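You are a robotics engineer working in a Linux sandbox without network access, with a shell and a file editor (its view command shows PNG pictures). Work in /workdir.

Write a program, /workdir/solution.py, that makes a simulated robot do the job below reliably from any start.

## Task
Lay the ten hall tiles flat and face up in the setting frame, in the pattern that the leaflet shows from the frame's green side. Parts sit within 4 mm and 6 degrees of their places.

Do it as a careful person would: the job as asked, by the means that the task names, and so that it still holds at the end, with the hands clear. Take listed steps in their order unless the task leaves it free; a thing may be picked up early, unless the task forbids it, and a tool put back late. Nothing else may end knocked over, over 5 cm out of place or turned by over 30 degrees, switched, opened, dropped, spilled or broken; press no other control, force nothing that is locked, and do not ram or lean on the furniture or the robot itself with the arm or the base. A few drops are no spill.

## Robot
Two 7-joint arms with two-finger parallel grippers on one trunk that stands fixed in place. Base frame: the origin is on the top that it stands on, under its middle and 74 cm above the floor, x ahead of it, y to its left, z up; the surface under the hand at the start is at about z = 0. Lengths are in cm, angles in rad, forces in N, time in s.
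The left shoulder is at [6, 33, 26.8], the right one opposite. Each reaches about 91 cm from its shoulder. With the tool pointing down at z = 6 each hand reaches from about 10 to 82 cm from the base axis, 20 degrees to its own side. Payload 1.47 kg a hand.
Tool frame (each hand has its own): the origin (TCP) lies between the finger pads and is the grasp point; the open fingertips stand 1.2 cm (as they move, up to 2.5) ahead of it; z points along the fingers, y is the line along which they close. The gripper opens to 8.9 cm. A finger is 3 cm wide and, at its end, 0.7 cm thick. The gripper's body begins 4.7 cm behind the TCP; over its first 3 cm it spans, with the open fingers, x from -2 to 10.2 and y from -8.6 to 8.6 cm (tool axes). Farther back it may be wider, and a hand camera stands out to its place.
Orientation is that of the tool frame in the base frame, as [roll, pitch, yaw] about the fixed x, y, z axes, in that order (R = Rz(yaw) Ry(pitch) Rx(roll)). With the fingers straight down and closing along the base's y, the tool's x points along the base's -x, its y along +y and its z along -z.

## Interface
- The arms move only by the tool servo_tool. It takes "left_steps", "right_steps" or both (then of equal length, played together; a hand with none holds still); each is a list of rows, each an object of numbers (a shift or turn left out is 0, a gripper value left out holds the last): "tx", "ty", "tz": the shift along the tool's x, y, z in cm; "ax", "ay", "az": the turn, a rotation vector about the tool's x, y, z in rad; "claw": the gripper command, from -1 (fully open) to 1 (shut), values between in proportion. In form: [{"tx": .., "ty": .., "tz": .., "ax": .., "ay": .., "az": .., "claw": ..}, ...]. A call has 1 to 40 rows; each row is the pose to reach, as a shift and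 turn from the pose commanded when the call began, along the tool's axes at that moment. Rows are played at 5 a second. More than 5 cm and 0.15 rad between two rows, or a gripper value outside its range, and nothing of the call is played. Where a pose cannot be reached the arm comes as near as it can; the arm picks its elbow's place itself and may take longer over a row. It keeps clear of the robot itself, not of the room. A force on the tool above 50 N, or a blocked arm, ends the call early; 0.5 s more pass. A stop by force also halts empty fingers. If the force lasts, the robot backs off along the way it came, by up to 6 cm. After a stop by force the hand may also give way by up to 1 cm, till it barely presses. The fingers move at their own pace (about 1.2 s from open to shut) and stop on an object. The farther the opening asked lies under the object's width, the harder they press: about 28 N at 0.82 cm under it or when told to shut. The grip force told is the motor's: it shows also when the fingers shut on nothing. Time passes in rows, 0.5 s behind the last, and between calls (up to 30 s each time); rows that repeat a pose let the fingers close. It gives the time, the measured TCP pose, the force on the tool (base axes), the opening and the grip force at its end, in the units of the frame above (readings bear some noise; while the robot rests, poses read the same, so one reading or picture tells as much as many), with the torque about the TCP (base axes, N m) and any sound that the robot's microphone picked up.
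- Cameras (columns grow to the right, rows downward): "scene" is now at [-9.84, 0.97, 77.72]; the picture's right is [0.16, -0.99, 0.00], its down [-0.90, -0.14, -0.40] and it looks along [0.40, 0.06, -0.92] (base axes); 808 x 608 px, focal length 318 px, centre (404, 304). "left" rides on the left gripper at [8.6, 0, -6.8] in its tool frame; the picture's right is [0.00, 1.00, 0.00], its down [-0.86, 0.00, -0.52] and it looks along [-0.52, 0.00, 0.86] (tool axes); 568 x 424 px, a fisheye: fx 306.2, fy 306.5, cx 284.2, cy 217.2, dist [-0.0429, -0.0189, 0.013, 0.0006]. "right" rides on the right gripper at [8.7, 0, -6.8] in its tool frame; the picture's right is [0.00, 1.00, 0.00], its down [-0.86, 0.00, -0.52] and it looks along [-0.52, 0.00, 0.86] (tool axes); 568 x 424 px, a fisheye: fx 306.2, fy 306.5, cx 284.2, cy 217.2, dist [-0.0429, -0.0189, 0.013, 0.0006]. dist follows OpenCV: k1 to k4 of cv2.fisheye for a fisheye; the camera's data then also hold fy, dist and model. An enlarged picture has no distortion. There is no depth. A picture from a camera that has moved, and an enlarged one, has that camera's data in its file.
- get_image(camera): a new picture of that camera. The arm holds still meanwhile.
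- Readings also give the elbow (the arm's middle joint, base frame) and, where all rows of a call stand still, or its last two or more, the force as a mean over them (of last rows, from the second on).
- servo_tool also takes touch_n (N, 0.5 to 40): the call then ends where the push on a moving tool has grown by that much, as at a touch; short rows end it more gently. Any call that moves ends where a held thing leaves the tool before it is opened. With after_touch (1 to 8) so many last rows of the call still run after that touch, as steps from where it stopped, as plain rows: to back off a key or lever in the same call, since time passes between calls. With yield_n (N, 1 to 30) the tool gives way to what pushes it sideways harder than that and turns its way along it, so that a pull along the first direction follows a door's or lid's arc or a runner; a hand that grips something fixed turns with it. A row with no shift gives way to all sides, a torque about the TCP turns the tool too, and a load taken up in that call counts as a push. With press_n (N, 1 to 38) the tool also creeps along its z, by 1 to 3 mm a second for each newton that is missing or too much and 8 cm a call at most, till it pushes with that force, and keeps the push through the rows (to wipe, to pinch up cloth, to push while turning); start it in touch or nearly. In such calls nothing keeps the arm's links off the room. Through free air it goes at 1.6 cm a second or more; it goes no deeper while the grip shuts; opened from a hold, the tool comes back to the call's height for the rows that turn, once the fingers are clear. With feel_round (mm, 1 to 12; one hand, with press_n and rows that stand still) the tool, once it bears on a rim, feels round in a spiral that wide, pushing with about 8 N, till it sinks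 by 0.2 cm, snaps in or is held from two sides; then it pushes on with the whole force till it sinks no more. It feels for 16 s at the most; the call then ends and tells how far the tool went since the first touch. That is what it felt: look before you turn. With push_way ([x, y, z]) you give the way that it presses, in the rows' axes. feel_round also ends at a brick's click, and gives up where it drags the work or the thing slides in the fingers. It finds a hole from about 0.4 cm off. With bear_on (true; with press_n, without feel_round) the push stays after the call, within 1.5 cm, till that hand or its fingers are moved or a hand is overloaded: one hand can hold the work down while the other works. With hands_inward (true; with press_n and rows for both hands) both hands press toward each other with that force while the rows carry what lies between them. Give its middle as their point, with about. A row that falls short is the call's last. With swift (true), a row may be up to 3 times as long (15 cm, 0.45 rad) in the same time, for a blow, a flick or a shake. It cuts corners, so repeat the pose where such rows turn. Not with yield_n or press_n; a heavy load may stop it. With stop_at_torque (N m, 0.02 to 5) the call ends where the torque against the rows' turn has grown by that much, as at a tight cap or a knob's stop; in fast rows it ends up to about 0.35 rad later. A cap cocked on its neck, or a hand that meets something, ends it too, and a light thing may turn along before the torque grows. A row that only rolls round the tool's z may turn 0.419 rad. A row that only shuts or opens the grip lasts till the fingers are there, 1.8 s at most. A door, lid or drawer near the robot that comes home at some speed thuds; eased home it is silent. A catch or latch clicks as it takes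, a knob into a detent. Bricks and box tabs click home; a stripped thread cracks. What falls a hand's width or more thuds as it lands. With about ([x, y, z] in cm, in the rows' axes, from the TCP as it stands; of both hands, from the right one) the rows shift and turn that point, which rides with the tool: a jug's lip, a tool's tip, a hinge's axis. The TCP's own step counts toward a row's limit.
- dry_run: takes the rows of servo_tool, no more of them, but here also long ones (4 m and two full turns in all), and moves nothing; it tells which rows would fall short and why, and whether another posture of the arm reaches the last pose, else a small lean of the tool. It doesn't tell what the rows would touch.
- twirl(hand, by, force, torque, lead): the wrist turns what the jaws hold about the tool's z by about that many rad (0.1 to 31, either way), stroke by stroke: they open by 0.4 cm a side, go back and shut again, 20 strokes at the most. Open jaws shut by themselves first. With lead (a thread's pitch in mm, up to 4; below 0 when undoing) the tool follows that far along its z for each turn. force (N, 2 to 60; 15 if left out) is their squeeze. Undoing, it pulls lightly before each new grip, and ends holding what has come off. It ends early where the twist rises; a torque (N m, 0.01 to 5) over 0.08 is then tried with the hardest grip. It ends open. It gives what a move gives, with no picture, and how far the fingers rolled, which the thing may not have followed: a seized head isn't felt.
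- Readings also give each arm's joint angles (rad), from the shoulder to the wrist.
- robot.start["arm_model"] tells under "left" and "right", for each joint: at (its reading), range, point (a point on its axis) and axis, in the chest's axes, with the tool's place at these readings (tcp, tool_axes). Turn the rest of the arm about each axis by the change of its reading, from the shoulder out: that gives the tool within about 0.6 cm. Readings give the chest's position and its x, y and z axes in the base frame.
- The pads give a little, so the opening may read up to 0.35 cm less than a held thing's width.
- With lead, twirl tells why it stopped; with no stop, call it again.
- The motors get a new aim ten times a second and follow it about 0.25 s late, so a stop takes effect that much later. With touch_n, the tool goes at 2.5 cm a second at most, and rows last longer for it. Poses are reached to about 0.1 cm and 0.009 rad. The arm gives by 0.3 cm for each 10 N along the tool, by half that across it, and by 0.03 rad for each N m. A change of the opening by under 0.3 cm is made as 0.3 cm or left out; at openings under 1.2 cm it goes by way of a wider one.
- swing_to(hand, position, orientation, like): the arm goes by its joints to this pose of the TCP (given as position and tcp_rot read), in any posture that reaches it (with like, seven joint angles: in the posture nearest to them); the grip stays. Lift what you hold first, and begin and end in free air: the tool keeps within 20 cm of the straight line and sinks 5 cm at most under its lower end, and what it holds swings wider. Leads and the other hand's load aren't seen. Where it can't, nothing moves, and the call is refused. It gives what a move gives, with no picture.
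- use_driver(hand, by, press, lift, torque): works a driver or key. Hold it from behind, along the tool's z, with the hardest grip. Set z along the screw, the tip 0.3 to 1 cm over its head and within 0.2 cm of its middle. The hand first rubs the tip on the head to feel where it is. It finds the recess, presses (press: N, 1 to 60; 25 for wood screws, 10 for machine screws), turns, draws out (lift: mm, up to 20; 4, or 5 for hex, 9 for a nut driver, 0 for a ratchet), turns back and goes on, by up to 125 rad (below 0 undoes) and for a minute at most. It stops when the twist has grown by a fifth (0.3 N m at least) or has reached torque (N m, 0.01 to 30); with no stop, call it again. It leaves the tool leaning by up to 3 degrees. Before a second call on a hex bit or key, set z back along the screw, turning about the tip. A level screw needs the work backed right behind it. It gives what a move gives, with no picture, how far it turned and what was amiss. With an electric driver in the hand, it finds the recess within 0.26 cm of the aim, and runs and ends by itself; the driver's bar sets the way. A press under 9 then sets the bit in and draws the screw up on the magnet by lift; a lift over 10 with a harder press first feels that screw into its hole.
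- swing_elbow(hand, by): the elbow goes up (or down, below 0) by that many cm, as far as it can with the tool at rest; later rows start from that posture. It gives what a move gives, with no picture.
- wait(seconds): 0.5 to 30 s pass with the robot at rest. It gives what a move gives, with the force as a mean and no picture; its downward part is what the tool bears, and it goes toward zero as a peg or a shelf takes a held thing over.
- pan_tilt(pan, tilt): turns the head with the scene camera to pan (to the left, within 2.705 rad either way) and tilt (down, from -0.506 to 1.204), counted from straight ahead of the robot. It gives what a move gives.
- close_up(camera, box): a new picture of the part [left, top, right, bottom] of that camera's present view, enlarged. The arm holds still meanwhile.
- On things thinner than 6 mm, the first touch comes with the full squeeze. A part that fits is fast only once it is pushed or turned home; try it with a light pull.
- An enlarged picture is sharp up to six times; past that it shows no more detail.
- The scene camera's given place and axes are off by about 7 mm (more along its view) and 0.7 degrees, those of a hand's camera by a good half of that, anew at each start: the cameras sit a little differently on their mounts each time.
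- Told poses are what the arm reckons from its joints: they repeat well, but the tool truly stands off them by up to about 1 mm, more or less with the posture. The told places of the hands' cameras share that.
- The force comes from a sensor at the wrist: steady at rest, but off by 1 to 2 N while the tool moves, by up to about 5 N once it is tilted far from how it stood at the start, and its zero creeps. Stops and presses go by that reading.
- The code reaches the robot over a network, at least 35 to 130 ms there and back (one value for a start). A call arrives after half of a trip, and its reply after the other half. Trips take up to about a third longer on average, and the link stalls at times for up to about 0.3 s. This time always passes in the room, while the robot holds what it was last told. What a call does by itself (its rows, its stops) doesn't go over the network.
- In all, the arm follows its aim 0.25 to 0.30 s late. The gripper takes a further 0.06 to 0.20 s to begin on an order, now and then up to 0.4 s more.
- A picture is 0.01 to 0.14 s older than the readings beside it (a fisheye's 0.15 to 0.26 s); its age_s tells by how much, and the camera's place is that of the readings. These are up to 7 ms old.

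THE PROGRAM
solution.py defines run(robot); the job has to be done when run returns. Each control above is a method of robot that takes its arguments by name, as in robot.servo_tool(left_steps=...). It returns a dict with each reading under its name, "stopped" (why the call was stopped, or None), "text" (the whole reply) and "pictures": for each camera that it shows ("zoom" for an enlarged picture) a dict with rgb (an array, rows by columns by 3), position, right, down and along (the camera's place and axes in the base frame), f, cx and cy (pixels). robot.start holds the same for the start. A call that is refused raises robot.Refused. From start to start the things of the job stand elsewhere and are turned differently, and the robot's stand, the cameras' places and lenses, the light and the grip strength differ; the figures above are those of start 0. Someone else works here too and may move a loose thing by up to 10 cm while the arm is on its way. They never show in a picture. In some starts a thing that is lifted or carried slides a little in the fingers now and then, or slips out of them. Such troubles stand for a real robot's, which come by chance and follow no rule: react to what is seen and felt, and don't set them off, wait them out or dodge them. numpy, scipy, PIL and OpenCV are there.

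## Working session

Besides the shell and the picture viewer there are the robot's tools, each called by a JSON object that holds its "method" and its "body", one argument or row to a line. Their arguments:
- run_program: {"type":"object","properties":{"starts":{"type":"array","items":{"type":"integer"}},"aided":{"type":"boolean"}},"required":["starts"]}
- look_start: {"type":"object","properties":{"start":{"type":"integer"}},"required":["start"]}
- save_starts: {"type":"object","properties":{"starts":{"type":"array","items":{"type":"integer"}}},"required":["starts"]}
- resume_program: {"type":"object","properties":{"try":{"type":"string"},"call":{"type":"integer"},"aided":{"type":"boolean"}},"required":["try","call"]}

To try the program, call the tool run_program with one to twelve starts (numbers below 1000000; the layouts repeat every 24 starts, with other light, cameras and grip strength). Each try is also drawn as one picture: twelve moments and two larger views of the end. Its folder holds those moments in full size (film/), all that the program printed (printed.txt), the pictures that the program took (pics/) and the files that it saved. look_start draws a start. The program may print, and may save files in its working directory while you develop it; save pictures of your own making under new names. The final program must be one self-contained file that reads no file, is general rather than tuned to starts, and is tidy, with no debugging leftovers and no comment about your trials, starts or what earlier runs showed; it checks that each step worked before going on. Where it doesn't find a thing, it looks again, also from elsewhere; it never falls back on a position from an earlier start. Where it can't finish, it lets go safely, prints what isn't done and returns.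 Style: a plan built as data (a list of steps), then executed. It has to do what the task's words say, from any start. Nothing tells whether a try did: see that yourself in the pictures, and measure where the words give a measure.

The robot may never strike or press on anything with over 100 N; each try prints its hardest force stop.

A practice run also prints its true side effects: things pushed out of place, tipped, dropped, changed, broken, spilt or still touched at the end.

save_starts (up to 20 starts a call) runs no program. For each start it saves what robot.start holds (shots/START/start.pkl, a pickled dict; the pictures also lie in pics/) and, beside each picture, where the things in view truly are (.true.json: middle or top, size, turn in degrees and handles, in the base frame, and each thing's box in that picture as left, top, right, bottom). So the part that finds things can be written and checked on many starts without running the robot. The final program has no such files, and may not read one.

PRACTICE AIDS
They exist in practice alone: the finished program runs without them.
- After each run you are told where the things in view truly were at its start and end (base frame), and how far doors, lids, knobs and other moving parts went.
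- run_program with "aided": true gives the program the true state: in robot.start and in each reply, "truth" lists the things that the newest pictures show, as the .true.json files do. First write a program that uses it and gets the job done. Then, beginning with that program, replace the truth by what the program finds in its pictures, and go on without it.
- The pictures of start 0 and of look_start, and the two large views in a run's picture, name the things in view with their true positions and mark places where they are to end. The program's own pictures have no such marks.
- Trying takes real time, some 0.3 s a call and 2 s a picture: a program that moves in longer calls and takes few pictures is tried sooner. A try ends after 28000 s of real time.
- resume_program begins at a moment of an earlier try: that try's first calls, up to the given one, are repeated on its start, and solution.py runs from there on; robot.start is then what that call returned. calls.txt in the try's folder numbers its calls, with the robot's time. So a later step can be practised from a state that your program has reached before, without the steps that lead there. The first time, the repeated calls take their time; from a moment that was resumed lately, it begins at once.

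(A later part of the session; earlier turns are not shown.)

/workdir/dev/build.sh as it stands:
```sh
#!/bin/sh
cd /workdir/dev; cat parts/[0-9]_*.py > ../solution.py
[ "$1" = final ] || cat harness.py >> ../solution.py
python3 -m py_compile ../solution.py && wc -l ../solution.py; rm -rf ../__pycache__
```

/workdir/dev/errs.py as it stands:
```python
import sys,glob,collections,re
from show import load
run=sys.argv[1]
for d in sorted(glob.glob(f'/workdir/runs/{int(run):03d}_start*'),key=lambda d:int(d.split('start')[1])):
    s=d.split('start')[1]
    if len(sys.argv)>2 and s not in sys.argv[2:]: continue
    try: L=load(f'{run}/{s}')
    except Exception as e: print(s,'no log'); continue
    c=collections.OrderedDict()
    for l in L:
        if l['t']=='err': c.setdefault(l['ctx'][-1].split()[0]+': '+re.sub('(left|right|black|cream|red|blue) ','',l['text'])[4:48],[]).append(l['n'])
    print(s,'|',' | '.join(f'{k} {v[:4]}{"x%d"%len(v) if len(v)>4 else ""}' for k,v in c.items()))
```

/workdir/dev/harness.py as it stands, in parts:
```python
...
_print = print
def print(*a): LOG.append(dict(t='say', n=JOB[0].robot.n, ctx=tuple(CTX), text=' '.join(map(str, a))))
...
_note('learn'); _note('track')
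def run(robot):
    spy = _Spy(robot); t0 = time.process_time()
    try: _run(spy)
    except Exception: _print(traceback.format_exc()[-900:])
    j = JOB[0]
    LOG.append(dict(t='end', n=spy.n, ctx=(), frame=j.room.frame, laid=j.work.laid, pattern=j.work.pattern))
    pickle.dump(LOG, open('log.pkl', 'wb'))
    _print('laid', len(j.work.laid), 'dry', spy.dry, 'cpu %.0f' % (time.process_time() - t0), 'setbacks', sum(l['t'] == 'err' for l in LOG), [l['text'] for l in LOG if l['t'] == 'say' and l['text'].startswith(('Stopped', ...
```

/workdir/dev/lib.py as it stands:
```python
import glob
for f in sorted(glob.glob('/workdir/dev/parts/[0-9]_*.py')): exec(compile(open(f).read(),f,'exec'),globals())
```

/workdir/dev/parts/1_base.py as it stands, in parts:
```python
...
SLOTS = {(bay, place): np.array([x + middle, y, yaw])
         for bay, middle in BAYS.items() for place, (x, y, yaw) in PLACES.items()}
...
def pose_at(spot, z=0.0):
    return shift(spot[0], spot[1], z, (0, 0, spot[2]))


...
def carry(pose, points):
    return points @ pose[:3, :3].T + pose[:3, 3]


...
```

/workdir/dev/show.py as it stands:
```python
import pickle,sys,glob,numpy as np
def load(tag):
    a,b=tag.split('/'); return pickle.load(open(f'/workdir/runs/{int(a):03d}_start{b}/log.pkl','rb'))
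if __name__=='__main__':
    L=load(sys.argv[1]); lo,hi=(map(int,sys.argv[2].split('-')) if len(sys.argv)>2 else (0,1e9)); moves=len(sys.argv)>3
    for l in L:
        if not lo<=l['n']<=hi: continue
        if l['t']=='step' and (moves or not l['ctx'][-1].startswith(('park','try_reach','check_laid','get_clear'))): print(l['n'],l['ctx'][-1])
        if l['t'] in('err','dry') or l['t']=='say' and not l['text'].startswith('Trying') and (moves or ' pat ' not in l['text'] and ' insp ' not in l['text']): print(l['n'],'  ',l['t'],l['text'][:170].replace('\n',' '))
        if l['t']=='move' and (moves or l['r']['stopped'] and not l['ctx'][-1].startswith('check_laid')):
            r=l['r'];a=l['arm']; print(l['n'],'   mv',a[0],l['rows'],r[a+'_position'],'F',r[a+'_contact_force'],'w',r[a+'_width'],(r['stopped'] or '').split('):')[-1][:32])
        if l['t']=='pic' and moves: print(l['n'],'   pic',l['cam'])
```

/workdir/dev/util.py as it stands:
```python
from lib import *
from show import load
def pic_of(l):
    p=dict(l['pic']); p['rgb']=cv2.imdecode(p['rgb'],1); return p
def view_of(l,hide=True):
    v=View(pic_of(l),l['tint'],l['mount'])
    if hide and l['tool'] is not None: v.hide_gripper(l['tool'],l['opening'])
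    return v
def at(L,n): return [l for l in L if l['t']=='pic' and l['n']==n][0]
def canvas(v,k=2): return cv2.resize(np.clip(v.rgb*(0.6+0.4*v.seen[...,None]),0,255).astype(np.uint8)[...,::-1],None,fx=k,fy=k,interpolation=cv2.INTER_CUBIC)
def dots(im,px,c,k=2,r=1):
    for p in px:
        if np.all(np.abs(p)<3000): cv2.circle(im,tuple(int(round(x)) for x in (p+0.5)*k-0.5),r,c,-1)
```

View /tmp/a.png

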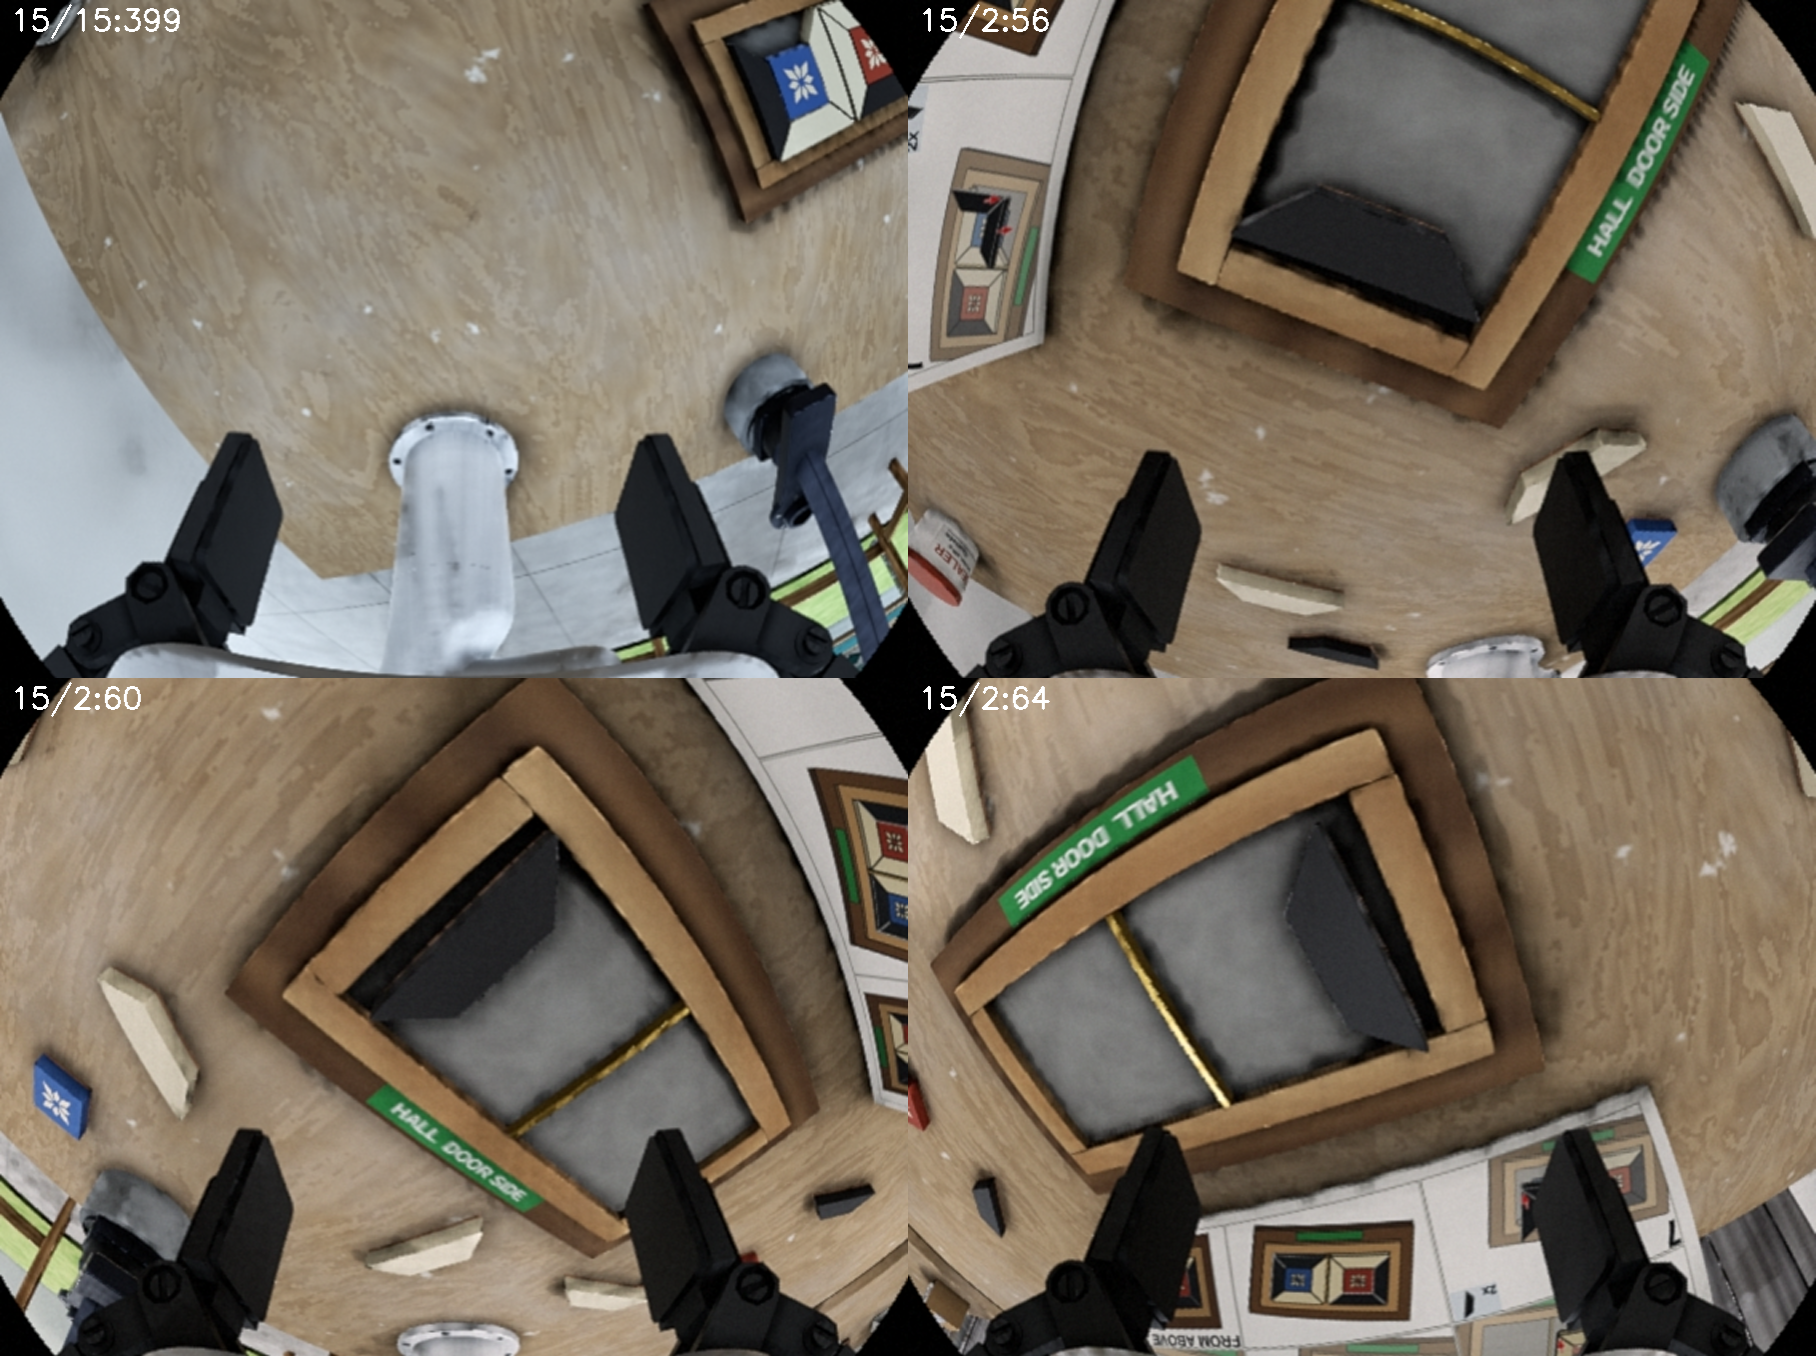

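```bash
cd /workdir/dev; python3 - <<'E'
s=open('harness.py').read()
s=s.replace('''def run(robot):
    spy''','''def _verdict(truth):
    f = [t for t in truth if 'frame' in t['name']][0]; out = []; ok = 0
    want = dict(zip(SLOTS, 'black black red cream cream cream cream blue black black'.split()))
    best = None
    for flip in (0, 180):
        F = np.linalg.inv(pose_at((*f['centre'][:2], np.radians(f['yaw'] + flip)))); errs = []
        for slot, spot in SLOTS.items():
            c = [(np.linalg.norm(carry(F, np.array(t['centre']))[:2] - spot[:2]), t) for t in truth if t['name'].startswith(want[slot])]
            d, t = min(c, key=lambda p: p[0]) if c else (9, None)
            errs.append((d, t and abs((t['yaw'] - f['yaw'] + 45) % 90 - 45), t and t['tilt'], t and t['centre'][2]))
        if best is None or sum(e[0] for e in errs) < sum(e[0] for e in best): best = errs
    good = [e for e in best if e[0] < 0.4 and e[1] < 6 and e[2] < 2 and e[3] < 2.8]
    return 'GOOD %d worst %.2f %s' % (len(good), max([e[0] for e in good] + [0]), max([e[1] for e in good] + [0]))
def run(robot):
    spy''')
s=s.replace("    _print('laid',","    if spy.truth: _print(_verdict(robot.get_image(camera='scene')['truth']), end=' ')\n    _print('laid',")
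open('harness.py','w').write(s)
E
./build.sh
```

```text
1895 ../solution.py
```

{"method": "run_program", "body": {
  "starts": [3,9,11,12,16,17,18,19,20,21,22,23],
  "aided": true
}}

```text
start 3: the program ran to its end; ended at 1016 s after 748 calls; force stops 0; side effects: none; picture: runs/016_start3/film.png
truly, at the start (base frame, cm): tile setting frame middle [30.1, -37.9, 1.3], turned 175.0 degrees; red flower tile middle [38.8, -58.7, 0.8], turned -166.0 degrees; black mitred tile middle [30.5, -12.8, 0.8], turned 18.0 degrees; black mitred tile middle [8.2, -52.6, 0.8], turned 60.0 degrees; cream mitred tile middle [27.9, -81.7, 0.8], turned -175.0 degrees; cream mitred tile middle [51.4, 7.4, 0.8], turned 143.0 degrees; blue flower tile middle [38.7, -4.4, 0.8], turned 76.0 degrees; cream mitred tile middle [5.6, -18.3, 0.8], turned -107.0 degrees; cream mitred tile middle [13.5, -67.1, 0.8], turned 110.0 degrees; black mitred tile middle [27.7, 3.9, 0.8], turned 105.0 degrees; black mitred tile middle [31.1, -64.1, 0.8], turned -103.0 degrees; hall tile leaflet middle [58.4, -35.4, 13.3], turned -93.0 degrees
truly, at the end (base frame, cm): tile setting frame middle [30.1, -37.9, 1.3], turned 175.0 degrees; red flower tile middle [35.6, -38.5, 2.7], turned 85.0 degrees; black mitred tile middle [39.4, -38.7, 2.7], turned 85.0 degrees; black mitred tile middle [25.4, -33.4, 3.0], turned 176.0 degrees; cream mitred tile middle [35.9, -34.7, 2.7], turned 174.0 degrees; cream mitred tile middle [28.7, -37.8, 2.7], turned 85.0 degrees; blue flower tile middle [24.9, -37.5, 2.7], turned 86.0 degrees; cream mitred tile middle [24.5, -41.4, 2.7], turned -5.0 degrees; cream mitred tile middle [31.8, -38.2, 2.7], turned -95.0 degrees;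 black mitred tile middle [35.5, -42.3, 2.7], turned -5.0 degrees; black mitred tile middle [21.0, -37.2, 2.7], turned -94.0 degrees
GOOD 9 worst 0.37 1.0 laid 9 dry 117 cpu 75 setbacks 15 ["Stopped: the step 'lay' keeps failing.", 'Not laid: near slot of the right bay']

start 9: the program ran to its end; ended at 675 s after 485 calls; force stops 0; side effects: none; picture: runs/016_start9/film.png
truly, at the start (base frame, cm): tile setting frame middle [42.4, 25.1, 1.3], turned -68.0 degrees; red flower tile middle [17.5, 20.4, 0.8], turned 55.0 degrees; black mitred tile middle [75.2, 42.6, 0.8], turned 106.0 degrees; black mitred tile middle [11.5, 2.0, 0.8], turned -151.0 degrees; cream mitred tile middle [14.2, -6.0, 0.8], turned -119.0 degrees; cream mitred tile middle [50.9, 53.2, 0.8], turned 29.0 degrees; blue flower tile middle [51.2, 64.6, 0.8], turned -161.0 degrees; cream mitred tile middle [70.8, 32.3, 0.8], turned -47.0 degrees; cream mitred tile middle [27.2, -15.7, 0.8], turned 76.0 degrees; black mitred tile middle [59.9, 42.8, 0.8], turned -120.0 degrees; black mitred tile middle [6.7, 11.2, 0.8], turned 57.0 degrees; hall tile leaflet middle [57.2, -1.4, 13.3], turned -133.0 degrees
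truly, at the end (base frame, cm): tile setting frame middle [42.4, 25.1, 1.3], turned -68.0 degrees; red flower tile middle [40.4, 30.2, 2.7], turned -67.0 degrees; black mitred tile middle [43.9, 31.7, 2.7], turned 113.0 degrees; black mitred tile middle [40.9, 18.9, 2.7], turned -67.0 degrees; cream mitred tile middle [48.0, 21.8, 2.7], turned 112.0 degrees; cream mitred tile middle [41.9, 26.7, 2.7], turned 23.0 degrees; blue flower tile middle [44.5, 20.3, 2.7], turned 22.0 degrees; cream mitred tile middle [36.8, 28.7, 2.7], turned -67.0 degrees; cream mitred tile middle [43.0, 23.8, 2.7], turned -158.0 degrees; black mitred tile middle [39.0, 33.8, 2.7], turned -157.0 degrees; black mitred tile middle [46.0, 16.8, 2.7], turned 22.0 degrees
GOOD 10 worst 0.31 1.0 laid 10 dry 72 cpu 34 setbacks 4 []

start 11: the program ran to its end; ended at 620 s after 461 calls; force stops 0; side effects: none; picture: runs/016_start11/film.png
truly, at the start (base frame, cm): tile setting frame middle [40.8, -13.1, 1.3], turned -45.0 degrees; red flower tile middle [47.2, -52.2, 0.8], turned -152.0 degrees; black mitred tile middle [29.6, -25.5, 0.8], turned 3.0 degrees; black mitred tile middle [52.9, -38.6, 0.8], turned -107.0 degrees; cream mitred tile middle [31.4, -43.3, 0.8], turned -143.0 degrees; cream mitred tile middle [26.4, 4.6, 0.8], turned 154.0 degrees; blue flower tile middle [33.0, 19.4, 0.8], turned 87.0 degrees; cream mitred tile middle [15.9, -19.1, 0.8], turned -166.0 degrees; cream mitred tile middle [76.3, -30.2, 0.8], turned 128.0 degrees; black mitred tile middle [1.4, -13.8, 0.8], turned -126.0 degrees; black mitred tile middle [57.5, -56.9, 0.8], turned 72.0 degrees; hall tile leaflet middle [61.1, 0.8, 13.3], turned -37.0 degrees
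truly, at the end (base frame, cm): tile setting frame middle [40.8, -13.1, 1.3], turned -45.0 degrees; red flower tile middle [37.0, -9.0, 2.7], turned -45.0 degrees; black mitred tile middle [39.6, -6.3, 2.7], turned 135.0 degrees; black mitred tile middle [34.2, -6.4, 2.7], turned -135.0 degrees; cream mitred tile middle [34.3, -11.8, 2.7], turned -44.0 degrees; cream mitred tile middle [39.8, -11.6, 2.7], turned 45.0 degrees; blue flower tile middle [44.6, -16.7, 2.7], turned -45.0 degrees; cream mitred tile middle [47.3, -13.9, 2.7], turned 135.0 degrees; cream mitred tile middle [41.9, -14.1, 2.7], turned -135.0 degrees; black mitred tile middle [47.5, -19.3, 2.7], turned 45.0 degrees; black mitred tile middle [42.1, -19.7, 2.7], turned -46.0 degrees
GOOD 9 worst 0.38 1.0 laid 10 dry 76 cpu 52 setbacks 4 []

start 12: the program ran to its end; ended at 733 s after 522 calls; force stops 1, the hardest at 50 N; side effects: none; picture: runs/016_start12/film.png
truly, at the start (base frame, cm): tile setting frame middle [43.7, -31.6, 1.3], turned 49.0 degrees; red flower tile middle [76.1, -27.2, 0.8], turned 62.0 degrees; black mitred tile middle [21.7, 0.1, 0.8], turned -57.0 degrees; black mitred tile middle [69.9, -56.1, 0.8], turned 41.0 degrees; cream mitred tile middle [44.5, -54.2, 0.8], turned -113.0 degrees; cream mitred tile middle [34.4, -6.0, 0.8], turned -4.0 degrees; blue flower tile middle [28.3, -13.6, 0.8], turned -73.0 degrees; cream mitred tile middle [7.9, -18.3, 0.8], turned -23.0 degrees; cream mitred tile middle [73.4, -45.8, 0.8], turned 124.0 degrees; black mitred tile middle [20.0, -18.8, 0.8], turned -71.0 degrees; black mitred tile middle [58.5, -43.4, 0.8], turned 92.0 degrees; hall tile leaflet middle [61.5, 0.1, 13.3], turned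 -43.0 degrees
truly, at the end (base frame, cm): tile setting frame middle [43.7, -31.6, 1.3], turned 49.0 degrees; red flower tile middle [40.1, -35.6, 2.7], turned 49.0 degrees; black mitred tile middle [49.8, -24.6, 2.7], turned 139.0 degrees; black mitred tile middle [50.1, -30.0, 2.7], turned 49.0 degrees; cream mitred tile middle [42.6, -32.8, 2.7], turned 139.0 degrees; cream mitred tile middle [42.9, -38.2, 2.7], turned 49.0 degrees; blue flower tile middle [47.1, -27.5, 2.7], turned -42.0 degrees; cream mitred tile middle [44.2, -25.0, 2.7], turned -131.0 degrees; cream mitred tile middle [44.7, -30.4, 2.7], turned -41.0 degrees; black mitred tile middle [37.2, -33.0, 2.7], turned -131.0 degrees; black mitred tile middle [37.6, -38.6, 2.7], turned -42.0 degrees
GOOD 10 worst 0.16 1.0 laid 10 dry 91 cpu 51 setbacks 6 []

start 16: the program ran to its end; ended at 566 s after 425 calls; force stops 0; side effects: none; picture: runs/016_start16/film.png
truly, at the start (base frame, cm): tile setting frame middle [35.2, -3.1, 1.3], turned -94.0 degrees; red flower tile middle [13.3, -12.9, 0.8], turned 81.0 degrees; black mitred tile middle [19.2, 19.8, 0.8], turned -81.0 degrees; black mitred tile middle [32.7, -41.6, 0.8], turned 179.0 degrees; cream mitred tile middle [21.2, -26.2, 0.8], turned -53.0 degrees; cream mitred tile middle [42.1, 41.3, 0.8], turned 15.0 degrees; blue flower tile middle [36.7, 30.2, 0.8], turned -52.0 degrees; cream mitred tile middle [42.4, 18.0, 0.8], turned -160.0 degrees; cream mitred tile middle [10.7, -0.2, 0.8], turned -91.0 degrees; black mitred tile middle [6.7, 20.3, 0.8], turned -159.0 degrees; black mitred tile middle [37.9, -31.7, 0.8], turned -179.0 degrees; hall tile leaflet middle [60.8, 6.2, 13.3], turned -91.0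 degrees
truly, at the end (base frame, cm): tile setting frame middle [35.2, -3.1, 1.3], turned -94.0 degrees; red flower tile middle [35.7, 2.4, 2.7], turned -94.0 degrees; black mitred tile middle [34.6, -12.1, 2.7], turned -3.0 degrees; black mitred tile middle [39.5, 2.1, 2.7], turned 86.0 degrees; cream mitred tile middle [35.1, -4.5, 2.7], turned 176.0 degrees; cream mitred tile middle [31.8, 2.6, 2.7], turned -93.0 degrees; blue flower tile middle [35.0, -8.3, 2.7], turned -4.0 degrees; cream mitred tile middle [35.4, -1.4, 2.7], turned -4.0 degrees; cream mitred tile middle [38.7, -8.5, 2.7], turned 86.0 degrees; black mitred tile middle [31.0, -8.0, 2.7], turned -94.0 degrees; black mitred tile middle [35.9, 6.1, 2.7], turned 176.0 degrees
GOOD 10 worst 0.26 1.0 laid 10 dry 73 cpu 36 setbacks 3 []

start 17: the program ran to its end; ended at 629 s after 450 calls; force stops 1, the hardest at 50 N; side effects: none; picture: runs/016_start17/film.png
truly, at the start (base frame, cm): tile setting frame middle [27.4, 0.4, 1.3], turned 122.0 degrees; red flower tile middle [47.4, -25.2, 0.8], turned -13.0 degrees; black mitred tile middle [31.1, 25.9, 0.8], turned -107.0 degrees; black mitred tile middle [42.1, -37.3, 0.8], turned -7.0 degrees; cream mitred tile middle [17.5, -23.1, 0.8], turned -136.0 degrees; cream mitred tile middle [15.9, 22.4, 0.8], turned 162.0 degrees; blue flower tile middle [33.2, 37.0, 0.8], turned -17.0 degrees; cream mitred tile middle [20.8, 46.2, 0.8], turned -104.0 degrees; cream mitred tile middle [28.9, -29.3, 0.8], turned 171.0 degrees; black mitred tile middle [41.7, 49.2, 0.8], turned 33.0 degrees; black mitred tile middle [23.2, -38.3, 0.8], turned 134.0 degrees; hall tile leaflet middle [56.8, 4.0, 13.3], turned -92.0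 degrees
truly, at the end (base frame, cm): tile setting frame middle [27.4, 0.4, 1.3], turned 122.0 degrees; red flower tile middle [30.3, -4.2, 2.7], turned -147.0 degrees; black mitred tile middle [32.4, -7.5, 2.7], turned 32.0 degrees; black mitred tile middle [22.4, 8.1, 2.7], turned -148.0 degrees; cream mitred tile middle [21.4, 2.7, 2.7], turned -57.0 degrees; cream mitred tile middle [26.7, 1.7, 2.7], turned 32.0 degrees; blue flower tile middle [24.5, 4.8, 2.7], turned -58.0 degrees; cream mitred tile middle [28.2, -1.1, 2.7], turned -147.0 degrees; cream mitred tile middle [33.6, -2.3, 2.7], turned 122.0 degrees; black mitred tile middle [27.1, -6.4, 2.7], turned -58.0 degrees; black mitred tile middle [27.8, 7.0, 2.7], turned 122.0 degrees
GOOD 10 worst 0.27 1.0 laid 10 dry 74 cpu 38 setbacks 5 []

start 18: the program ran to its end; ended at 667 s after 434 calls; force stops 0; side effects: none; picture: runs/016_start18/film.png
truly, at the start (base frame, cm): tile setting frame middle [27.4, -14.7, 1.3], turned 47.0 degrees; red flower tile middle [37.0, -48.8, 0.8], turned 97.0 degrees; black mitred tile middle [20.0, 24.7, 0.8], turned 13.0 degrees; black mitred tile middle [52.0, -40.6, 0.8], turned 98.0 degrees; cream mitred tile middle [57.4, -53.1, 0.8], turned 126.0 degrees; cream mitred tile middle [0.7, 13.5, 0.8], turned 143.0 degrees; blue flower tile middle [36.0, 9.2, 0.8], turned 105.0 degrees; cream mitred tile middle [6.4, -19.5, 0.8], turned 137.0 degrees; cream mitred tile middle [38.1, -30.1, 0.8], turned -146.0 degrees; black mitred tile middle [19.6, 9.8, 0.8], turned 101.0 degrees; black mitred tile middle [60.0, -33.7, 0.8], turned 10.0 degrees; hall tile leaflet middle [66.1, -1.4, 13.3], turned -47.0 degrees
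truly, at the end (base frame, cm): tile setting frame middle [27.4, -14.7, 1.3], turned 47.0 degrees; red flower tile middle [23.5, -18.6, 2.7], turned 137.0 degrees; black mitred tile middle [34.0, -13.3, 2.7], turned 46.0 degrees; black mitred tile middle [20.8, -16.0, 2.7], turned -133.0 degrees; cream mitred tile middle [26.5, -21.3, 2.7], turned 47.0 degrees; cream mitred tile middle [28.5, -13.6, 2.7], turned -43.0 degrees; blue flower tile middle [31.0, -10.8, 2.7], turned -133.0 degrees; cream mitred tile middle [28.2, -8.2, 2.7], turned -133.0 degrees; cream mitred tile middle [26.3, -15.8, 2.7], turned 137.0 degrees; black mitred tile middle [21.0, -21.5, 2.7], turned -43.0 degrees; black mitred tile middle [33.6, -7.9, 2.7], turned 136.0 degrees
GOOD 10 worst 0.22 1.0 laid 10 dry 68 cpu 37 setbacks 4 []

start 19: the program ran to its end; ended at 487 s after 431 calls; force stops 0; side effects: none; picture: runs/016_start19/film.png
truly, at the start (base frame, cm): tile setting frame middle [34.4, -3.4, 1.3], turned -99.0 degrees; red flower tile middle [13.3, -7.0, 0.8], turned -169.0 degrees; black mitred tile middle [40.0, 20.4, 0.8], turned -71.0 degrees; black mitred tile middle [32.9, -32.0, 0.8], turned 104.0 degrees; cream mitred tile middle [35.7, -22.7, 0.8], turned 172.0 degrees; cream mitred tile middle [12.2, 49.4, 0.8], turned 129.0 degrees; blue flower tile middle [34.5, 33.0, 0.8], turned 77.0 degrees; cream mitred tile middle [28.2, 47.0, 0.8], turned -163.0 degrees; cream mitred tile middle [9.5, -19.4, 0.8], turned -154.0 degrees; black mitred tile middle [18.9, 21.9, 0.8], turned -99.0 degrees; black mitred tile middle [49.4, -33.9, 0.8], turned -86.0 degrees; hall tile leaflet middle [62.7, -1.2, 13.3], turned -91.0 degrees
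truly, at the end (base frame, cm): tile setting frame middle [34.4, -3.4, 1.3], turned -99.0 degrees; red flower tile middle [35.4, 2.0, 2.7], turned -9.0 degrees; black mitred tile middle [35.7, 17.6, 0.8], turned -72.0 degrees; black mitred tile middle [35.9, 5.8, 2.7], turned 171.0 degrees; cream mitred tile middle [34.7, -1.8, 2.7], turned -9.0 degrees; cream mitred tile middle [8.5, 60.1, 0.8], turned 131.0 degrees; blue flower tile middle [34.5, 33.0, 0.8], turned 77.0 degrees; cream mitred tile middle [31.6, 2.5, 2.7], turned -99.0 degrees; cream mitred tile middle [34.2, -4.9, 2.7], turned 171.0 degrees; black mitred tile middle [18.9, 21.9, 0.8], turned -99.0 degrees; black mitred tile middle [39.1, 1.5, 2.7], turned 81.0 degrees
GOOD 6 worst 0.18 0.0 laid 6 dry 163 cpu 48 setbacks 29 ["Stopped: the step 'lay' keeps failing.", 'Not laid: far slot of the right bay, middle slot of the right bay, right slot of the right bay, near slot of the right bay']

start 20: the program ran to its end; ended at 604 s after 441 calls; force stops 0; side effects: none; picture: runs/016_start20/film.png
truly, at the start (base frame, cm): tile setting frame middle [34.7, 10.6, 1.3], turned -80.0 degrees; red flower tile middle [43.1, -11.7, 0.8], turned 64.0 degrees; black mitred tile middle [27.5, 44.2, 0.8], turned 117.0 degrees; black mitred tile middle [5.3, -18.5, 0.8], turned -156.0 degrees; cream mitred tile middle [5.0, 10.6, 0.8], turned -30.0 degrees; cream mitred tile middle [43.4, 60.7, 0.8], turned 129.0 degrees; blue flower tile middle [36.4, 45.2, 0.8], turned -155.0 degrees; cream mitred tile middle [22.1, 62.5, 0.8], turned 11.0 degrees; cream mitred tile middle [30.1, -20.8, 0.8], turned 139.0 degrees; black mitred tile middle [15.5, 13.5, 0.8], turned -105.0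 degrees; black mitred tile middle [54.5, -12.9, 0.8], turned 166.0 degrees; hall tile leaflet middle [59.2, 24.5, 13.3], turned -89.0 degrees
truly, at the end (base frame, cm): tile setting frame middle [34.7, 10.6, 1.3], turned -80.0 degrees; red flower tile middle [33.9, 16.1, 2.7], turned 99.0 degrees; black mitred tile middle [36.4, 1.6, 2.7], turned 10.0 degrees; black mitred tile middle [31.8, 5.0, 2.7], turned -80.0 degrees; cream mitred tile middle [39.4, 6.0, 2.7], turned 100.0 degrees; cream mitred tile middle [35.1, 9.2, 2.7], turned -171.0 degrees; blue flower tile middle [35.7, 5.4, 2.7], turned 99.0 degrees; cream mitred tile middle [30.1, 15.3, 2.7], turned -81.0 degrees; cream mitred tile middle [34.5, 12.3, 2.7], turned 9.0 degrees; black mitred tile middle [33.2, 19.9, 2.7], turned -170.0 degrees; black mitred tile middle [37.6, 16.9, 2.7], turned 99.0 degrees
GOOD 10 worst 0.39 1.0 laid 10 dry 69 cpu 36 setbacks 3 []

start 21: the program ran to its end; ended at 824 s after 603 calls; force stops 1, the hardest at 50 N; side effects: none; picture: runs/016_start21/film.png
truly, at the start (base frame, cm): tile setting frame middle [38.2, -9.8, 1.3], turned -53.0 degrees; red flower tile middle [63.2, -25.7, 0.8], turned -148.0 degrees; black mitred tile middle [16.8, -17.0, 0.8], turned 175.0 degrees; black mitred tile middle [66.9, -42.0, 0.8], turned -15.0 degrees; cream mitred tile middle [23.7, -39.2, 0.8], turned -178.0 degrees; cream mitred tile middle [29.0, 20.3, 0.8], turned -125.0 degrees; blue flower tile middle [10.0, 3.0, 0.8], turned -38.0 degrees; cream mitred tile middle [-4.7, 11.6, 0.8], turned -174.0 degrees; cream mitred tile middle [48.1, -39.8, 0.8], turned 144.0 degrees; black mitred tile middle [27.1, -23.0, 0.8], turned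 149.0 degrees; black mitred tile middle [31.9, -52.0, 0.8], turned -67.0 degrees; hall tile leaflet middle [61.2, 1.3, 13.3], turned -41.0 degrees
truly, at the end (base frame, cm): tile setting frame middle [38.2, -9.8, 1.3], turned -53.0 degrees; red flower tile middle [34.8, -5.4, 2.7], turned 127.0 degrees; black mitred tile middle [38.5, -16.5, 2.7], turned -53.0 degrees; black mitred tile middle [37.9, -2.9, 2.7], turned 127.0 degrees; cream mitred tile middle [39.2, -10.9, 2.7], turned -143.0 degrees; cream mitred tile middle [31.9, -7.8, 2.7], turned -53.0 degrees; blue flower tile middle [41.4, -13.9, 2.7], turned -53.0 degrees; cream mitred tile middle [44.5, -11.6, 2.7], turned 127.0 degrees; cream mitred tile middle [37.3, -8.3, 2.7], turned 37.0 degrees; black mitred tile middle [32.5, -2.3, 2.7], turned -143.0 degrees; black mitred tile middle [43.9, -16.9, 2.7], turned 37.0 degrees
GOOD 10 worst 0.32 0.0 laid 10 dry 108 cpu 77 setbacks 15 []

start 22: the program ran to its end; ended at 583 s after 427 calls; force stops 0; side effects: none; picture: runs/016_start22/film.png
truly, at the start (base frame, cm): tile setting frame middle [36.3, 31.7, 1.3], turned -9.0 degrees; red flower tile middle [18.9, -13.1, 0.8], turned 128.0 degrees; black mitred tile middle [23.9, 76.2, 0.8], turned 15.0 degrees; black mitred tile middle [12.2, 19.0, 0.8], turned 12.0 degrees; cream mitred tile middle [51.9, 4.3, 0.8], turned 121.0 degrees; cream mitred tile middle [39.8, 47.6, 0.8], turned 12.0 degrees; blue flower tile middle [47.0, 55.0, 0.8], turned 175.0 degrees; cream mitred tile middle [23.9, 69.1, 0.8], turned 2.0 degrees; cream mitred tile middle [20.6, 9.2, 0.8], turned -102.0 degrees; black mitred tile middle [12.6, 54.7, 0.8], turned 117.0 degrees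; black mitred tile middle [32.3, -13.4, 0.8], turned 24.0 degrees
truly, at the end (base frame, cm): tile setting frame middle [36.3, 31.7, 1.3], turned -9.0 degrees; red flower tile middle [30.8, 32.6, 2.7], turned -9.0 degrees; black mitred tile middle [27.0, 33.0, 2.7], turned -99.0 degrees; black mitred tile middle [41.3, 27.1, 2.7], turned -9.0 degrees; cream mitred tile middle [37.8, 31.4, 2.7], turned -99.0 degrees; cream mitred tile middle [34.7, 32.0, 2.7], turned 82.0 degrees; blue flower tile middle [41.7, 30.9, 2.7], turned 171.0 degrees; cream mitred tile middle [42.1, 34.7, 2.7], turned 171.0 degrees; cream mitred tile middle [30.4, 28.7, 2.7], turned -9.0 degrees; black mitred tile middle [45.4, 30.5, 2.7], turned 81.0 degrees; black mitred tile middle [31.3, 36.4, 2.7], turned 170.0 degrees
GOOD 10 worst 0.27 1.0 laid 10 dry 67 cpu 30 setbacks 2 []

start 23: the program crashed; ended at 685 s after 540 calls; force stops 0; side effects: none; picture: runs/016_start23/film.png
truly, at the start (base frame, cm): tile setting frame middle [32.5, -21.8, 1.3], turned 34.0 degrees; red flower tile middle [69.2, -36.6, 0.8], turned 3.0 degrees; black mitred tile middle [14.7, 6.8, 0.8], turned 118.0 degrees; black mitred tile middle [60.5, -58.6, 0.8], turned -176.0 degrees; cream mitred tile middle [53.3, -32.0, 0.8], turned 10.0 degrees; cream mitred tile middle [27.9, 22.3, 0.8], turned 28.0 degrees; blue flower tile middle [32.4, 7.0, 0.8], turned -57.0 degrees; cream mitred tile middle [15.5, -11.5, 0.8], turned 105.0 degrees; cream mitred tile middle [40.4, -40.6, 0.8], turned -121.0 degrees; black mitred tile middle [6.7, -5.9, 0.8], turned -157.0 degrees; black mitred tile middle [56.3, -44.9, 0.8], turned -18.0 degrees; hall tile leaflet middle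 [58.0, 4.1, 13.3], turned -50.0 degrees
truly, at the end (base frame, cm): 
Traceback (most recent call last):
  File "solution.py", line 1894, in run
    if spy.truth: _print(_verdict(robot.get_image(camera='scene')['truth']), end=' ')
                         ~~~~~~~~^^^^^^^^^^^^^^^^^^^^^^^^^^^^^^^^^^^^^^^^^^
  File "solution.py", line 1875, in _verdict
    f = [t for t in truth if 'frame' in t['name']][0]; out = []; ok = 0
        ~~~~~~~~~~~~~~~~~~~~~~~~~~~~~~~~~~~~~~~~~~^^^
IndexError: list index out of range
```

```bash
cd /workdir/dev; python3 errs.py 16; ls ../runs/016_start23
```

```text
3 | set_in: frame is not where it was [333, 362, 391, 420]x15
9 | set_in: frame is not where it was [253, 282, 311, 419]
11 | take: arm has no way there [192] | set_in: arm was stopped on its way [309, 347] | take: arm fell short of its aim [396]
12 | set_in: arm was stopped on its way [102, 240, 445] | take: arm fell short of its aim [138] | take: arm has no way there [305, 310]
16 | take: arm has no way there [193, 199] | set_in: arm was stopped on its way [348]
17 | take: arm fell short of its aim [49, 162] | take: arm has no way there [144] | take: tile lies otherwise than it seemed [150, 206]
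18 | take: fingers met something beside the tile [202] | set_in: arm has no way there [231] | try_reach: arm does not reach the far slot of the bay t [274] | set_in: frame is not where it was [290]
19 | take: tile is not where it was [43] | take: fingers met something beside the tile [212] | take_stray: grip on the tile failed [233] | drag: arm has no way there [279, 283, 287, 311]x19 | take: arm has no way there [301, 307, 353, 359]x7
20 | take: grip on the tile failed [46] | take: arm fell short of its aim [157] | take: tile lies otherwise than it seemed [379]
21 | take: arm fell short of its aim [49, 365] | set_in: arm was stopped on its way [127] | set_in: tile slipped out of the fingers [155] | take_stray: fingers met something beside the tile [172, 189, 219] | take: arm has no way there [342, 343] | try_reach: arm does not reach the far slot of the bay t [416, 417] | put_down: arm has no way there [427, 427, 427] | take: grip on the tile failed [525]
22 | set_in: arm was stopped on its way [130] | take: tile is not where it was [289]
23 | set_in: arm was stopped on its way [233, 259] | put_down: arm was stopped on its way [280] | take: tile is not where it was [353, 370, 387, 404]x11
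calls.txt
film
film.png
log.pkl
pics
printed.txt
solution.py
```

```bash
cd /workdir/dev; python3 - <<'E'
from util import *
for s in (11,12,17,20,21):
  L=load(f'16/{s}')
  for i,l in enumerate(L):
    if l['t']=='err' and 'fell short' in l['text'] or l['t']=='move' and l['r']['stopped'] and '50' in l['r']['stopped']:
        ms=[x for x in L[:i+1] if x['t']=='move'][-3:]
        print('--',s,l['n'],l['ctx'][-1], l['t'])
        for m in ms[-2:]:
            a=m['arm']; r=m['r']; print('  ',m['n'],m['rows'],r[a+'_position'],r[a+'_contact_force'],r[a+'_width'],r[a+'_joint angles'],(r['stopped'] or '')[:110])
E
```

```text
-- 11 396 take black(51.0,-33.0,1.6 t0 e0 s0.80) r/0/0.0 err
   394 0 [51.94, -31.86, 3.44] [0.1, -0.5, 0.0] 2.49 [2.112, -0.616, -2.084, 2.232, -0.813, 0.756, 1.368] 
   396 3 [51.91, -31.83, 8.39] [0.2, -0.4, -0.3] 1.51 [1.979, -0.527, -1.913, 2.229, -0.681, 0.843, 1.288] stopped in row 3 (right hand): the held thing left the tool; the commanded pose is now the measured one
-- 12 138 take red(67.8,-29.4,1.6 t0 e0 s0.95) r/90/0.0 err
   136 0 [67.72, -29.38, 3.2] [0.1, -0.1, 0.1] 4.99 [2.442, -1.157, -2.002, 1.491, -1.093, 1.215, 1.068] 
   138 3 [67.68, -29.41, 8.21] [0.3, -0.1, -0.4] 4.0 [2.423, -1.091, -1.943, 1.478, -1.035, 1.29, 1.049] stopped in row 3 (right hand): the held thing left the tool; the commanded pose is now the measured one
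-- 12 318 drag r cream(7.8,-18.3,1.6 t0 e0 s0.99) T T move
   317 12 [7.9, -18.25, 4.05] [0.1, -0.6, -0.1] 0.0 [1.798, -0.616, -0.194, 3.159, -0.4, 0.867, 1.168] stopped in row 12 (right hand): the force on the tool changed by as much as was asked; the commanded pose now 
   318 15 [9.09, -17.76, 4.06] [0.3, -1.8, 1.9] 0.0 [1.745, -0.592, -0.216, 3.145, -0.436, 0.85, 1.129] stopped in row 5 (right hand): the force on the tool passed its limit at 50 N (the readings are from after the
-- 17 49 take black(31.2,25.9,1.6 t0 e0 s0.87) l/180/0.0 err
   47 0 [26.27, -24.49, 56.01] [0.1, -0.1, 0.2] 8.87 [0.543, -0.51, -0.066, 1.48, -0.038, 2.168, 0.065] 
   49 3 [31.16, 26.08, 8.52] [0.1, 0.2, 0.1] 1.48 [-0.187, -0.532, 0.541, 2.934, 0.408, 0.723, 1.237] stopped in row 3 (left hand): the held thing left the tool; the commanded pose is now the measured one
-- 17 162 take cream(21.1,46.1,1.6 t0 e0 s0.80) l/0/0.0 err
   160 0 [26.27, -24.49, 56.01] [0.1, 0.1, -0.1] 8.87 [0.541, -0.51, -0.065, 1.48, -0.038, 2.168, 0.065] 
   162 3 [20.88, 46.17, 8.43] [0.0, -0.1, -0.2] 1.48 [-0.195, -1.004, -0.754, 3.103, -0.738, 1.03, -2.056] stopped in row 3 (left hand): the held thing left the tool; the commanded pose is now the measured one
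-- 17 388 drag r black(23.1,-38.3,1.6 t0 e0 s1.00) T T move
   387 12 [23.17, -38.25, 4.05] [-0.2, 0.6, 3.3] 0.0 [0.539, -0.698, -0.773, 3.115, -0.976, 0.972, 1.077] stopped in row 11 (right hand): the force on the tool changed by as much as was asked; the commanded pose now 
   388 8 [23.88, -40.0, 4.07] [-0.1, -0.6, 2.5] 0.0 [0.504, -0.661, -0.819, 3.084, -1.012, 0.946, 1.025] stopped in row 6 (right hand): the force on the tool passed its limit at 50 N (the readings are from after the
-- 20 157 take red(43.0,-11.7,1.6 t0 e0 s1.00) r/90/0.0 err
   155 0 [42.97, -11.65, 3.29] [-0.2, -0.8, 1.0] 4.99 [0.152, 0.244, 0.358, 2.405, -0.183, 0.515, -0.438] 
   157 3 [42.99, -11.62, 8.27] [0.3, -0.6, -0.2] 3.96 [0.124, 0.11, 0.4, 2.386, -0.072, 0.658, -0.52] stopped in row 3 (right hand): the held thing left the tool; the commanded pose is now the measured one
-- 21 49 take black(27.1,-22.8,1.6 t0 e0 s0.84) r/180/0.0 err
   47 0 [27.11, -22.87, 3.46] [-0.2, 0.1, 0.2] 2.48 [-0.089, -0.431, 0.74, 3.046, 0.618, 0.506, 0.599] 
   49 3 [27.08, -22.88, 8.46] [0.2, 0.3, 0.1] 1.49 [-0.049, -0.712, 0.637, 3.012, 0.56, 0.817, 0.607] stopped in row 3 (right hand): the held thing left the tool; the commanded pose is now the measured one
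-- 21 251 settle left-middle r red(35.2,-6.0,4.0 t9 e0 s0.75) T T move
   250 12 [35.24, -5.95, 5.91] [0.2, 0.7, 0.9] 0.0 [-0.019, 0.112, 0.752, 2.503, -0.14, 0.564, 0.253] stopped in row 12 (right hand): the force on the tool changed by as much as was asked; the commanded pose now 
   251 33 [34.81, -5.61, 5.89] [0.3, -1.1, 2.9] 0.0 [-0.009, 0.11, 0.754, 2.505, -0.138, 0.564, 0.267] stopped in row 14 (right hand): the force on the tool passed its limit at 50 N (the readings are from after th
-- 21 365 take cream(27.7,-37.7,1.6 t0 e0 s0.98) r/180/0.0 err
   363 0 [27.54, -37.74, 3.42] [0.0, 0.8, 0.3] 2.48 [-0.326, -0.428, 0.169, 3.117, 0.162, 0.456, -0.382] 
   365 3 [27.54, -37.68, 8.48] [-0.3, 0.6, 0.3] 1.43 [-0.344, -0.702, 0.178, 3.075, 0.166, 0.768, -0.391] stopped in row 3 (right hand): the held thing left the tool; the commanded pose is now the measured one
```

```bash
cd /workdir/dev; python3 show.py 16/19 195-320 | cut -c1-210 | head -60
```

```text
201    mv l 12 [10.3, -19.18, 3.91] F [-0.4, 0.0, -0.7] w 0.0  the force on the tool changed b
206 take cream(9.6,-12.7,1.6 t0 e0 s0.83) r/180/0.0
212    err the fingers met something beside the cream tile
214 find_near cream [9.6, -12.9]
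228 take_stray cream(9.6,-12.8,2.1 t30 e0 s0.77) l/0/0.3
233    err the grip on the cream tile failed
235 find_near cream [9.6, -12.8]
250 take cream(9.7,-13.7,1.6 t0 e0 s0.72) r/180/0.0
260 set_in right-left r/180/0.0
273 drag l cream(12.2,49.3,1.6 t0 e0 s0.73) T T
276    dry left hand would fall short: row 8, 9, 10, 11 (row 8: the arm would meet the robot's body; short by 5.5 cm and 0.14 rad; another posture of the arm reaches the last pose)
277    dry left hand would fall short: row 8, 9, 10, 11 (row 8: the arm would meet the robot's body; short by 3.7 cm and 0.105 rad; another posture of the arm reaches the last pose)
278    dry left hand would fall short: row 8, 9, 10, 11 (row 8: the arm would meet the robot's body; short by 5.5 cm and 0.14 rad; another posture of the arm reaches the last pose)
279    dry left hand would fall short: row 8, 9, 10, 11 (row 8: the arm would meet the robot's body; short by 3.7 cm and 0.105 rad; another posture of the arm reaches the last pose)
279    err the left arm has no way there
279 drag l cream(12.2,49.3,1.6 t0 e0 s0.73) T T
280    dry left hand would fall short: row 9, 10 (row 9: the arm would meet the robot's body; short by 1.2 cm and 0.035 rad; another posture of the arm reaches the last pose)
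281    dry left hand would fall short: row 9, 10 (row 9: the arm would meet the robot's body; short by 0.7 cm and 0.017 rad; another posture of the arm reaches the last pose)
282    dry left hand would fall short: row 9, 10 (row 9: the arm would meet the robot's body; short by 1.2 cm and 0.035 rad; another posture of the arm reaches the last pose)
283    dry left hand would fall short: row 9, 10 (row 9: the arm would meet the robot's body; short by 0.7 cm and 0.017 rad; another posture of the arm reaches the last pose)
283    err the left arm has no way there
283 drag l cream(12.2,49.3,1.6 t0 e0 s0.73) T T
284    dry left hand would fall short: row 9, 10, 11 (row 9: joint 1, 2 at its end (1 is at the shoulder); short by 6.5 cm and 0.14 rad; another posture of the arm reaches the last 
285    dry left hand would fall short: row 9, 10, 11 (row 9: joint 1, 2 at its end (1 is at the shoulder); short by 6.3 cm and 0.209 rad; another posture of the arm reaches the last
286    dry left hand would fall short: row 9, 10, 11 (row 9: joint 1, 2 at its end (1 is at the shoulder); short by 6.5 cm and 0.14 rad; another posture of the arm reaches the last 
287    dry left hand would fall short: row 9, 10, 11 (row 9: joint 1, 2 at its end (1 is at the shoulder); short by 6.3 cm and 0.209 rad; another posture of the arm reaches the last
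287    err the left arm has no way there
287 drag l cream(12.2,49.3,1.6 t0 e0 s0.73) T T
297 take cream(12.2,53.3,1.6 t0 e0 s0.73) l/180/0.0
298    dry left hand would fall short: row 9, 10, 11, 12 (row 9: joint 1, 2 at its end (1 is at the shoulder); short by 0.2 cm and 0.122 rad; another posture of the arm reaches the 
299    dry left hand would fall short: row 10, 11, 12 (row 10: joint 1, 2 at its end (1 is at the shoulder); short by 0.5 cm and 0.244 rad; another posture of the arm reaches the la
300    dry left hand would fall short: row 9, 10, 11, 12 (row 9: joint 1, 2 at its end (1 is at the shoulder); short by 0.2 cm and 0.122 rad; another posture of the arm reaches the 
301    dry left hand would fall short: row 10, 11, 12 (row 10: joint 1, 2 at its end (1 is at the shoulder); short by 0.5 cm and 0.244 rad; another posture of the arm reaches the la
301    err the left arm has no way there
303 take cream(12.2,53.3,1.6 t0 e0 s0.73) l/0/0.0
304    dry left hand would fall short: row 2, 3 (row 2: joint 1, 2 at its end (1 is at the shoulder); short by 0.6 cm and 0.105 rad; another posture of the arm reaches the last pose
305    dry left hand would fall short: row 2, 3 (row 2: joint 1, 2 at its end (1 is at the shoulder); short by 0.7 cm and 0.087 rad; another posture of the arm reaches the last pose
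306    dry left hand would fall short: row 2, 3 (row 2: joint 1, 2 at its end (1 is at the shoulder); short by 0.6 cm and 0.105 rad; another posture of the arm reaches the last pose
307    dry left hand would fall short: row 2, 3 (row 2: joint 1, 2 at its end (1 is at the shoulder); short by 0.7 cm and 0.087 rad; another posture of the arm reaches the last pose
307    err the left arm has no way there
307 drag l cream(12.2,53.3,1.6 t0 e0 s0.73) T T
308    dry left hand would fall short: row 2, 3, 4 (row 2: joint 1, 2 at its end (1 is at the shoulder); short by 0.5 cm and 0.105 rad; another posture of the arm reaches the last p
309    dry left hand would fall short: row 2, 3, 4 (row 2: joint 1, 2 at its end (1 is at the shoulder); short by 0.7 cm and 0.087 rad; another posture of the arm reaches the last p
310    dry left hand would fall short: row 2, 3, 4 (row 2: joint 1, 2 at its end (1 is at the shoulder); short by 0.5 cm and 0.105 rad; another posture of the arm reaches the last p
311    dry left hand would fall short: row 2, 3, 4 (row 2: joint 1, 2 at its end (1 is at the shoulder); short by 0.7 cm and 0.087 rad; another posture of the arm reaches the last p
311    err the left arm has no way there
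311 drag l cream(12.2,53.3,1.6 t0 e0 s0.73) T T
312    dry left hand would fall short: row 5, 6, 7 (row 5: joint 1, 2 at its end (1 is at the shoulder); short by 0.6 cm and 0.244 rad; another posture of the arm reaches the last p
313    dry left hand would fall short: row 5, 6, 7 (row 5: joint 1, 2 at its end (1 is at the shoulder); short by 0.7 cm and 0.227 rad; another posture of the arm reaches the last p
314    dry left hand would fall short: row 5, 6, 7 (row 5: joint 1, 2 at its end (1 is at the shoulder); short by 0.6 cm and 0.244 rad; another posture of the arm reaches the last p
315    dry left hand would fall short: row 5, 6, 7 (row 5: joint 1, 2 at its end (1 is at the shoulder); short by 0.7 cm and 0.227 rad; another posture of the arm reaches the last p
315    err the left arm has no way there
315 drag l cream(12.2,53.3,1.6 t0 e0 s0.73) T T
316    dry left hand would fall short: row 7, 8, 9, 10 (row 7: joint 1, 2 at its end (1 is at the shoulder); short by 0.3 cm and 0.122 rad; another posture of the arm reaches the la
317    dry left hand would fall short: row 7, 8, 9, 10 (row 7: joint 1, 2 at its end (1 is at the shoulder); short by 0.3 cm and 0.105 rad; another posture of the arm reaches the la
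318    dry left hand would fall short: row 7, 8, 9, 10 (row 7: joint 1, 2 at its end (1 is at the shoulder); short by 0.3 cm and 0.122 rad; another posture of the arm reaches the la
319    dry left hand would fall short: row 7, 8, 9, 10 (row 7: joint 1, 2 at its end (1 is at the shoulder); short by 0.3 cm and 0.105 rad; another posture of the arm reaches the la
319    err the left arm has no way there
319 drag l cream(12.2,53.3,1.6 t0 e0 s0.73) T T
320    dry left hand would fall short: row 5, 6, 7 (row 5: joint 1, 2 at its end (1 is at the shoulder); short by 0.6 cm and 0.244 rad; another posture of the arm reaches the last p
```

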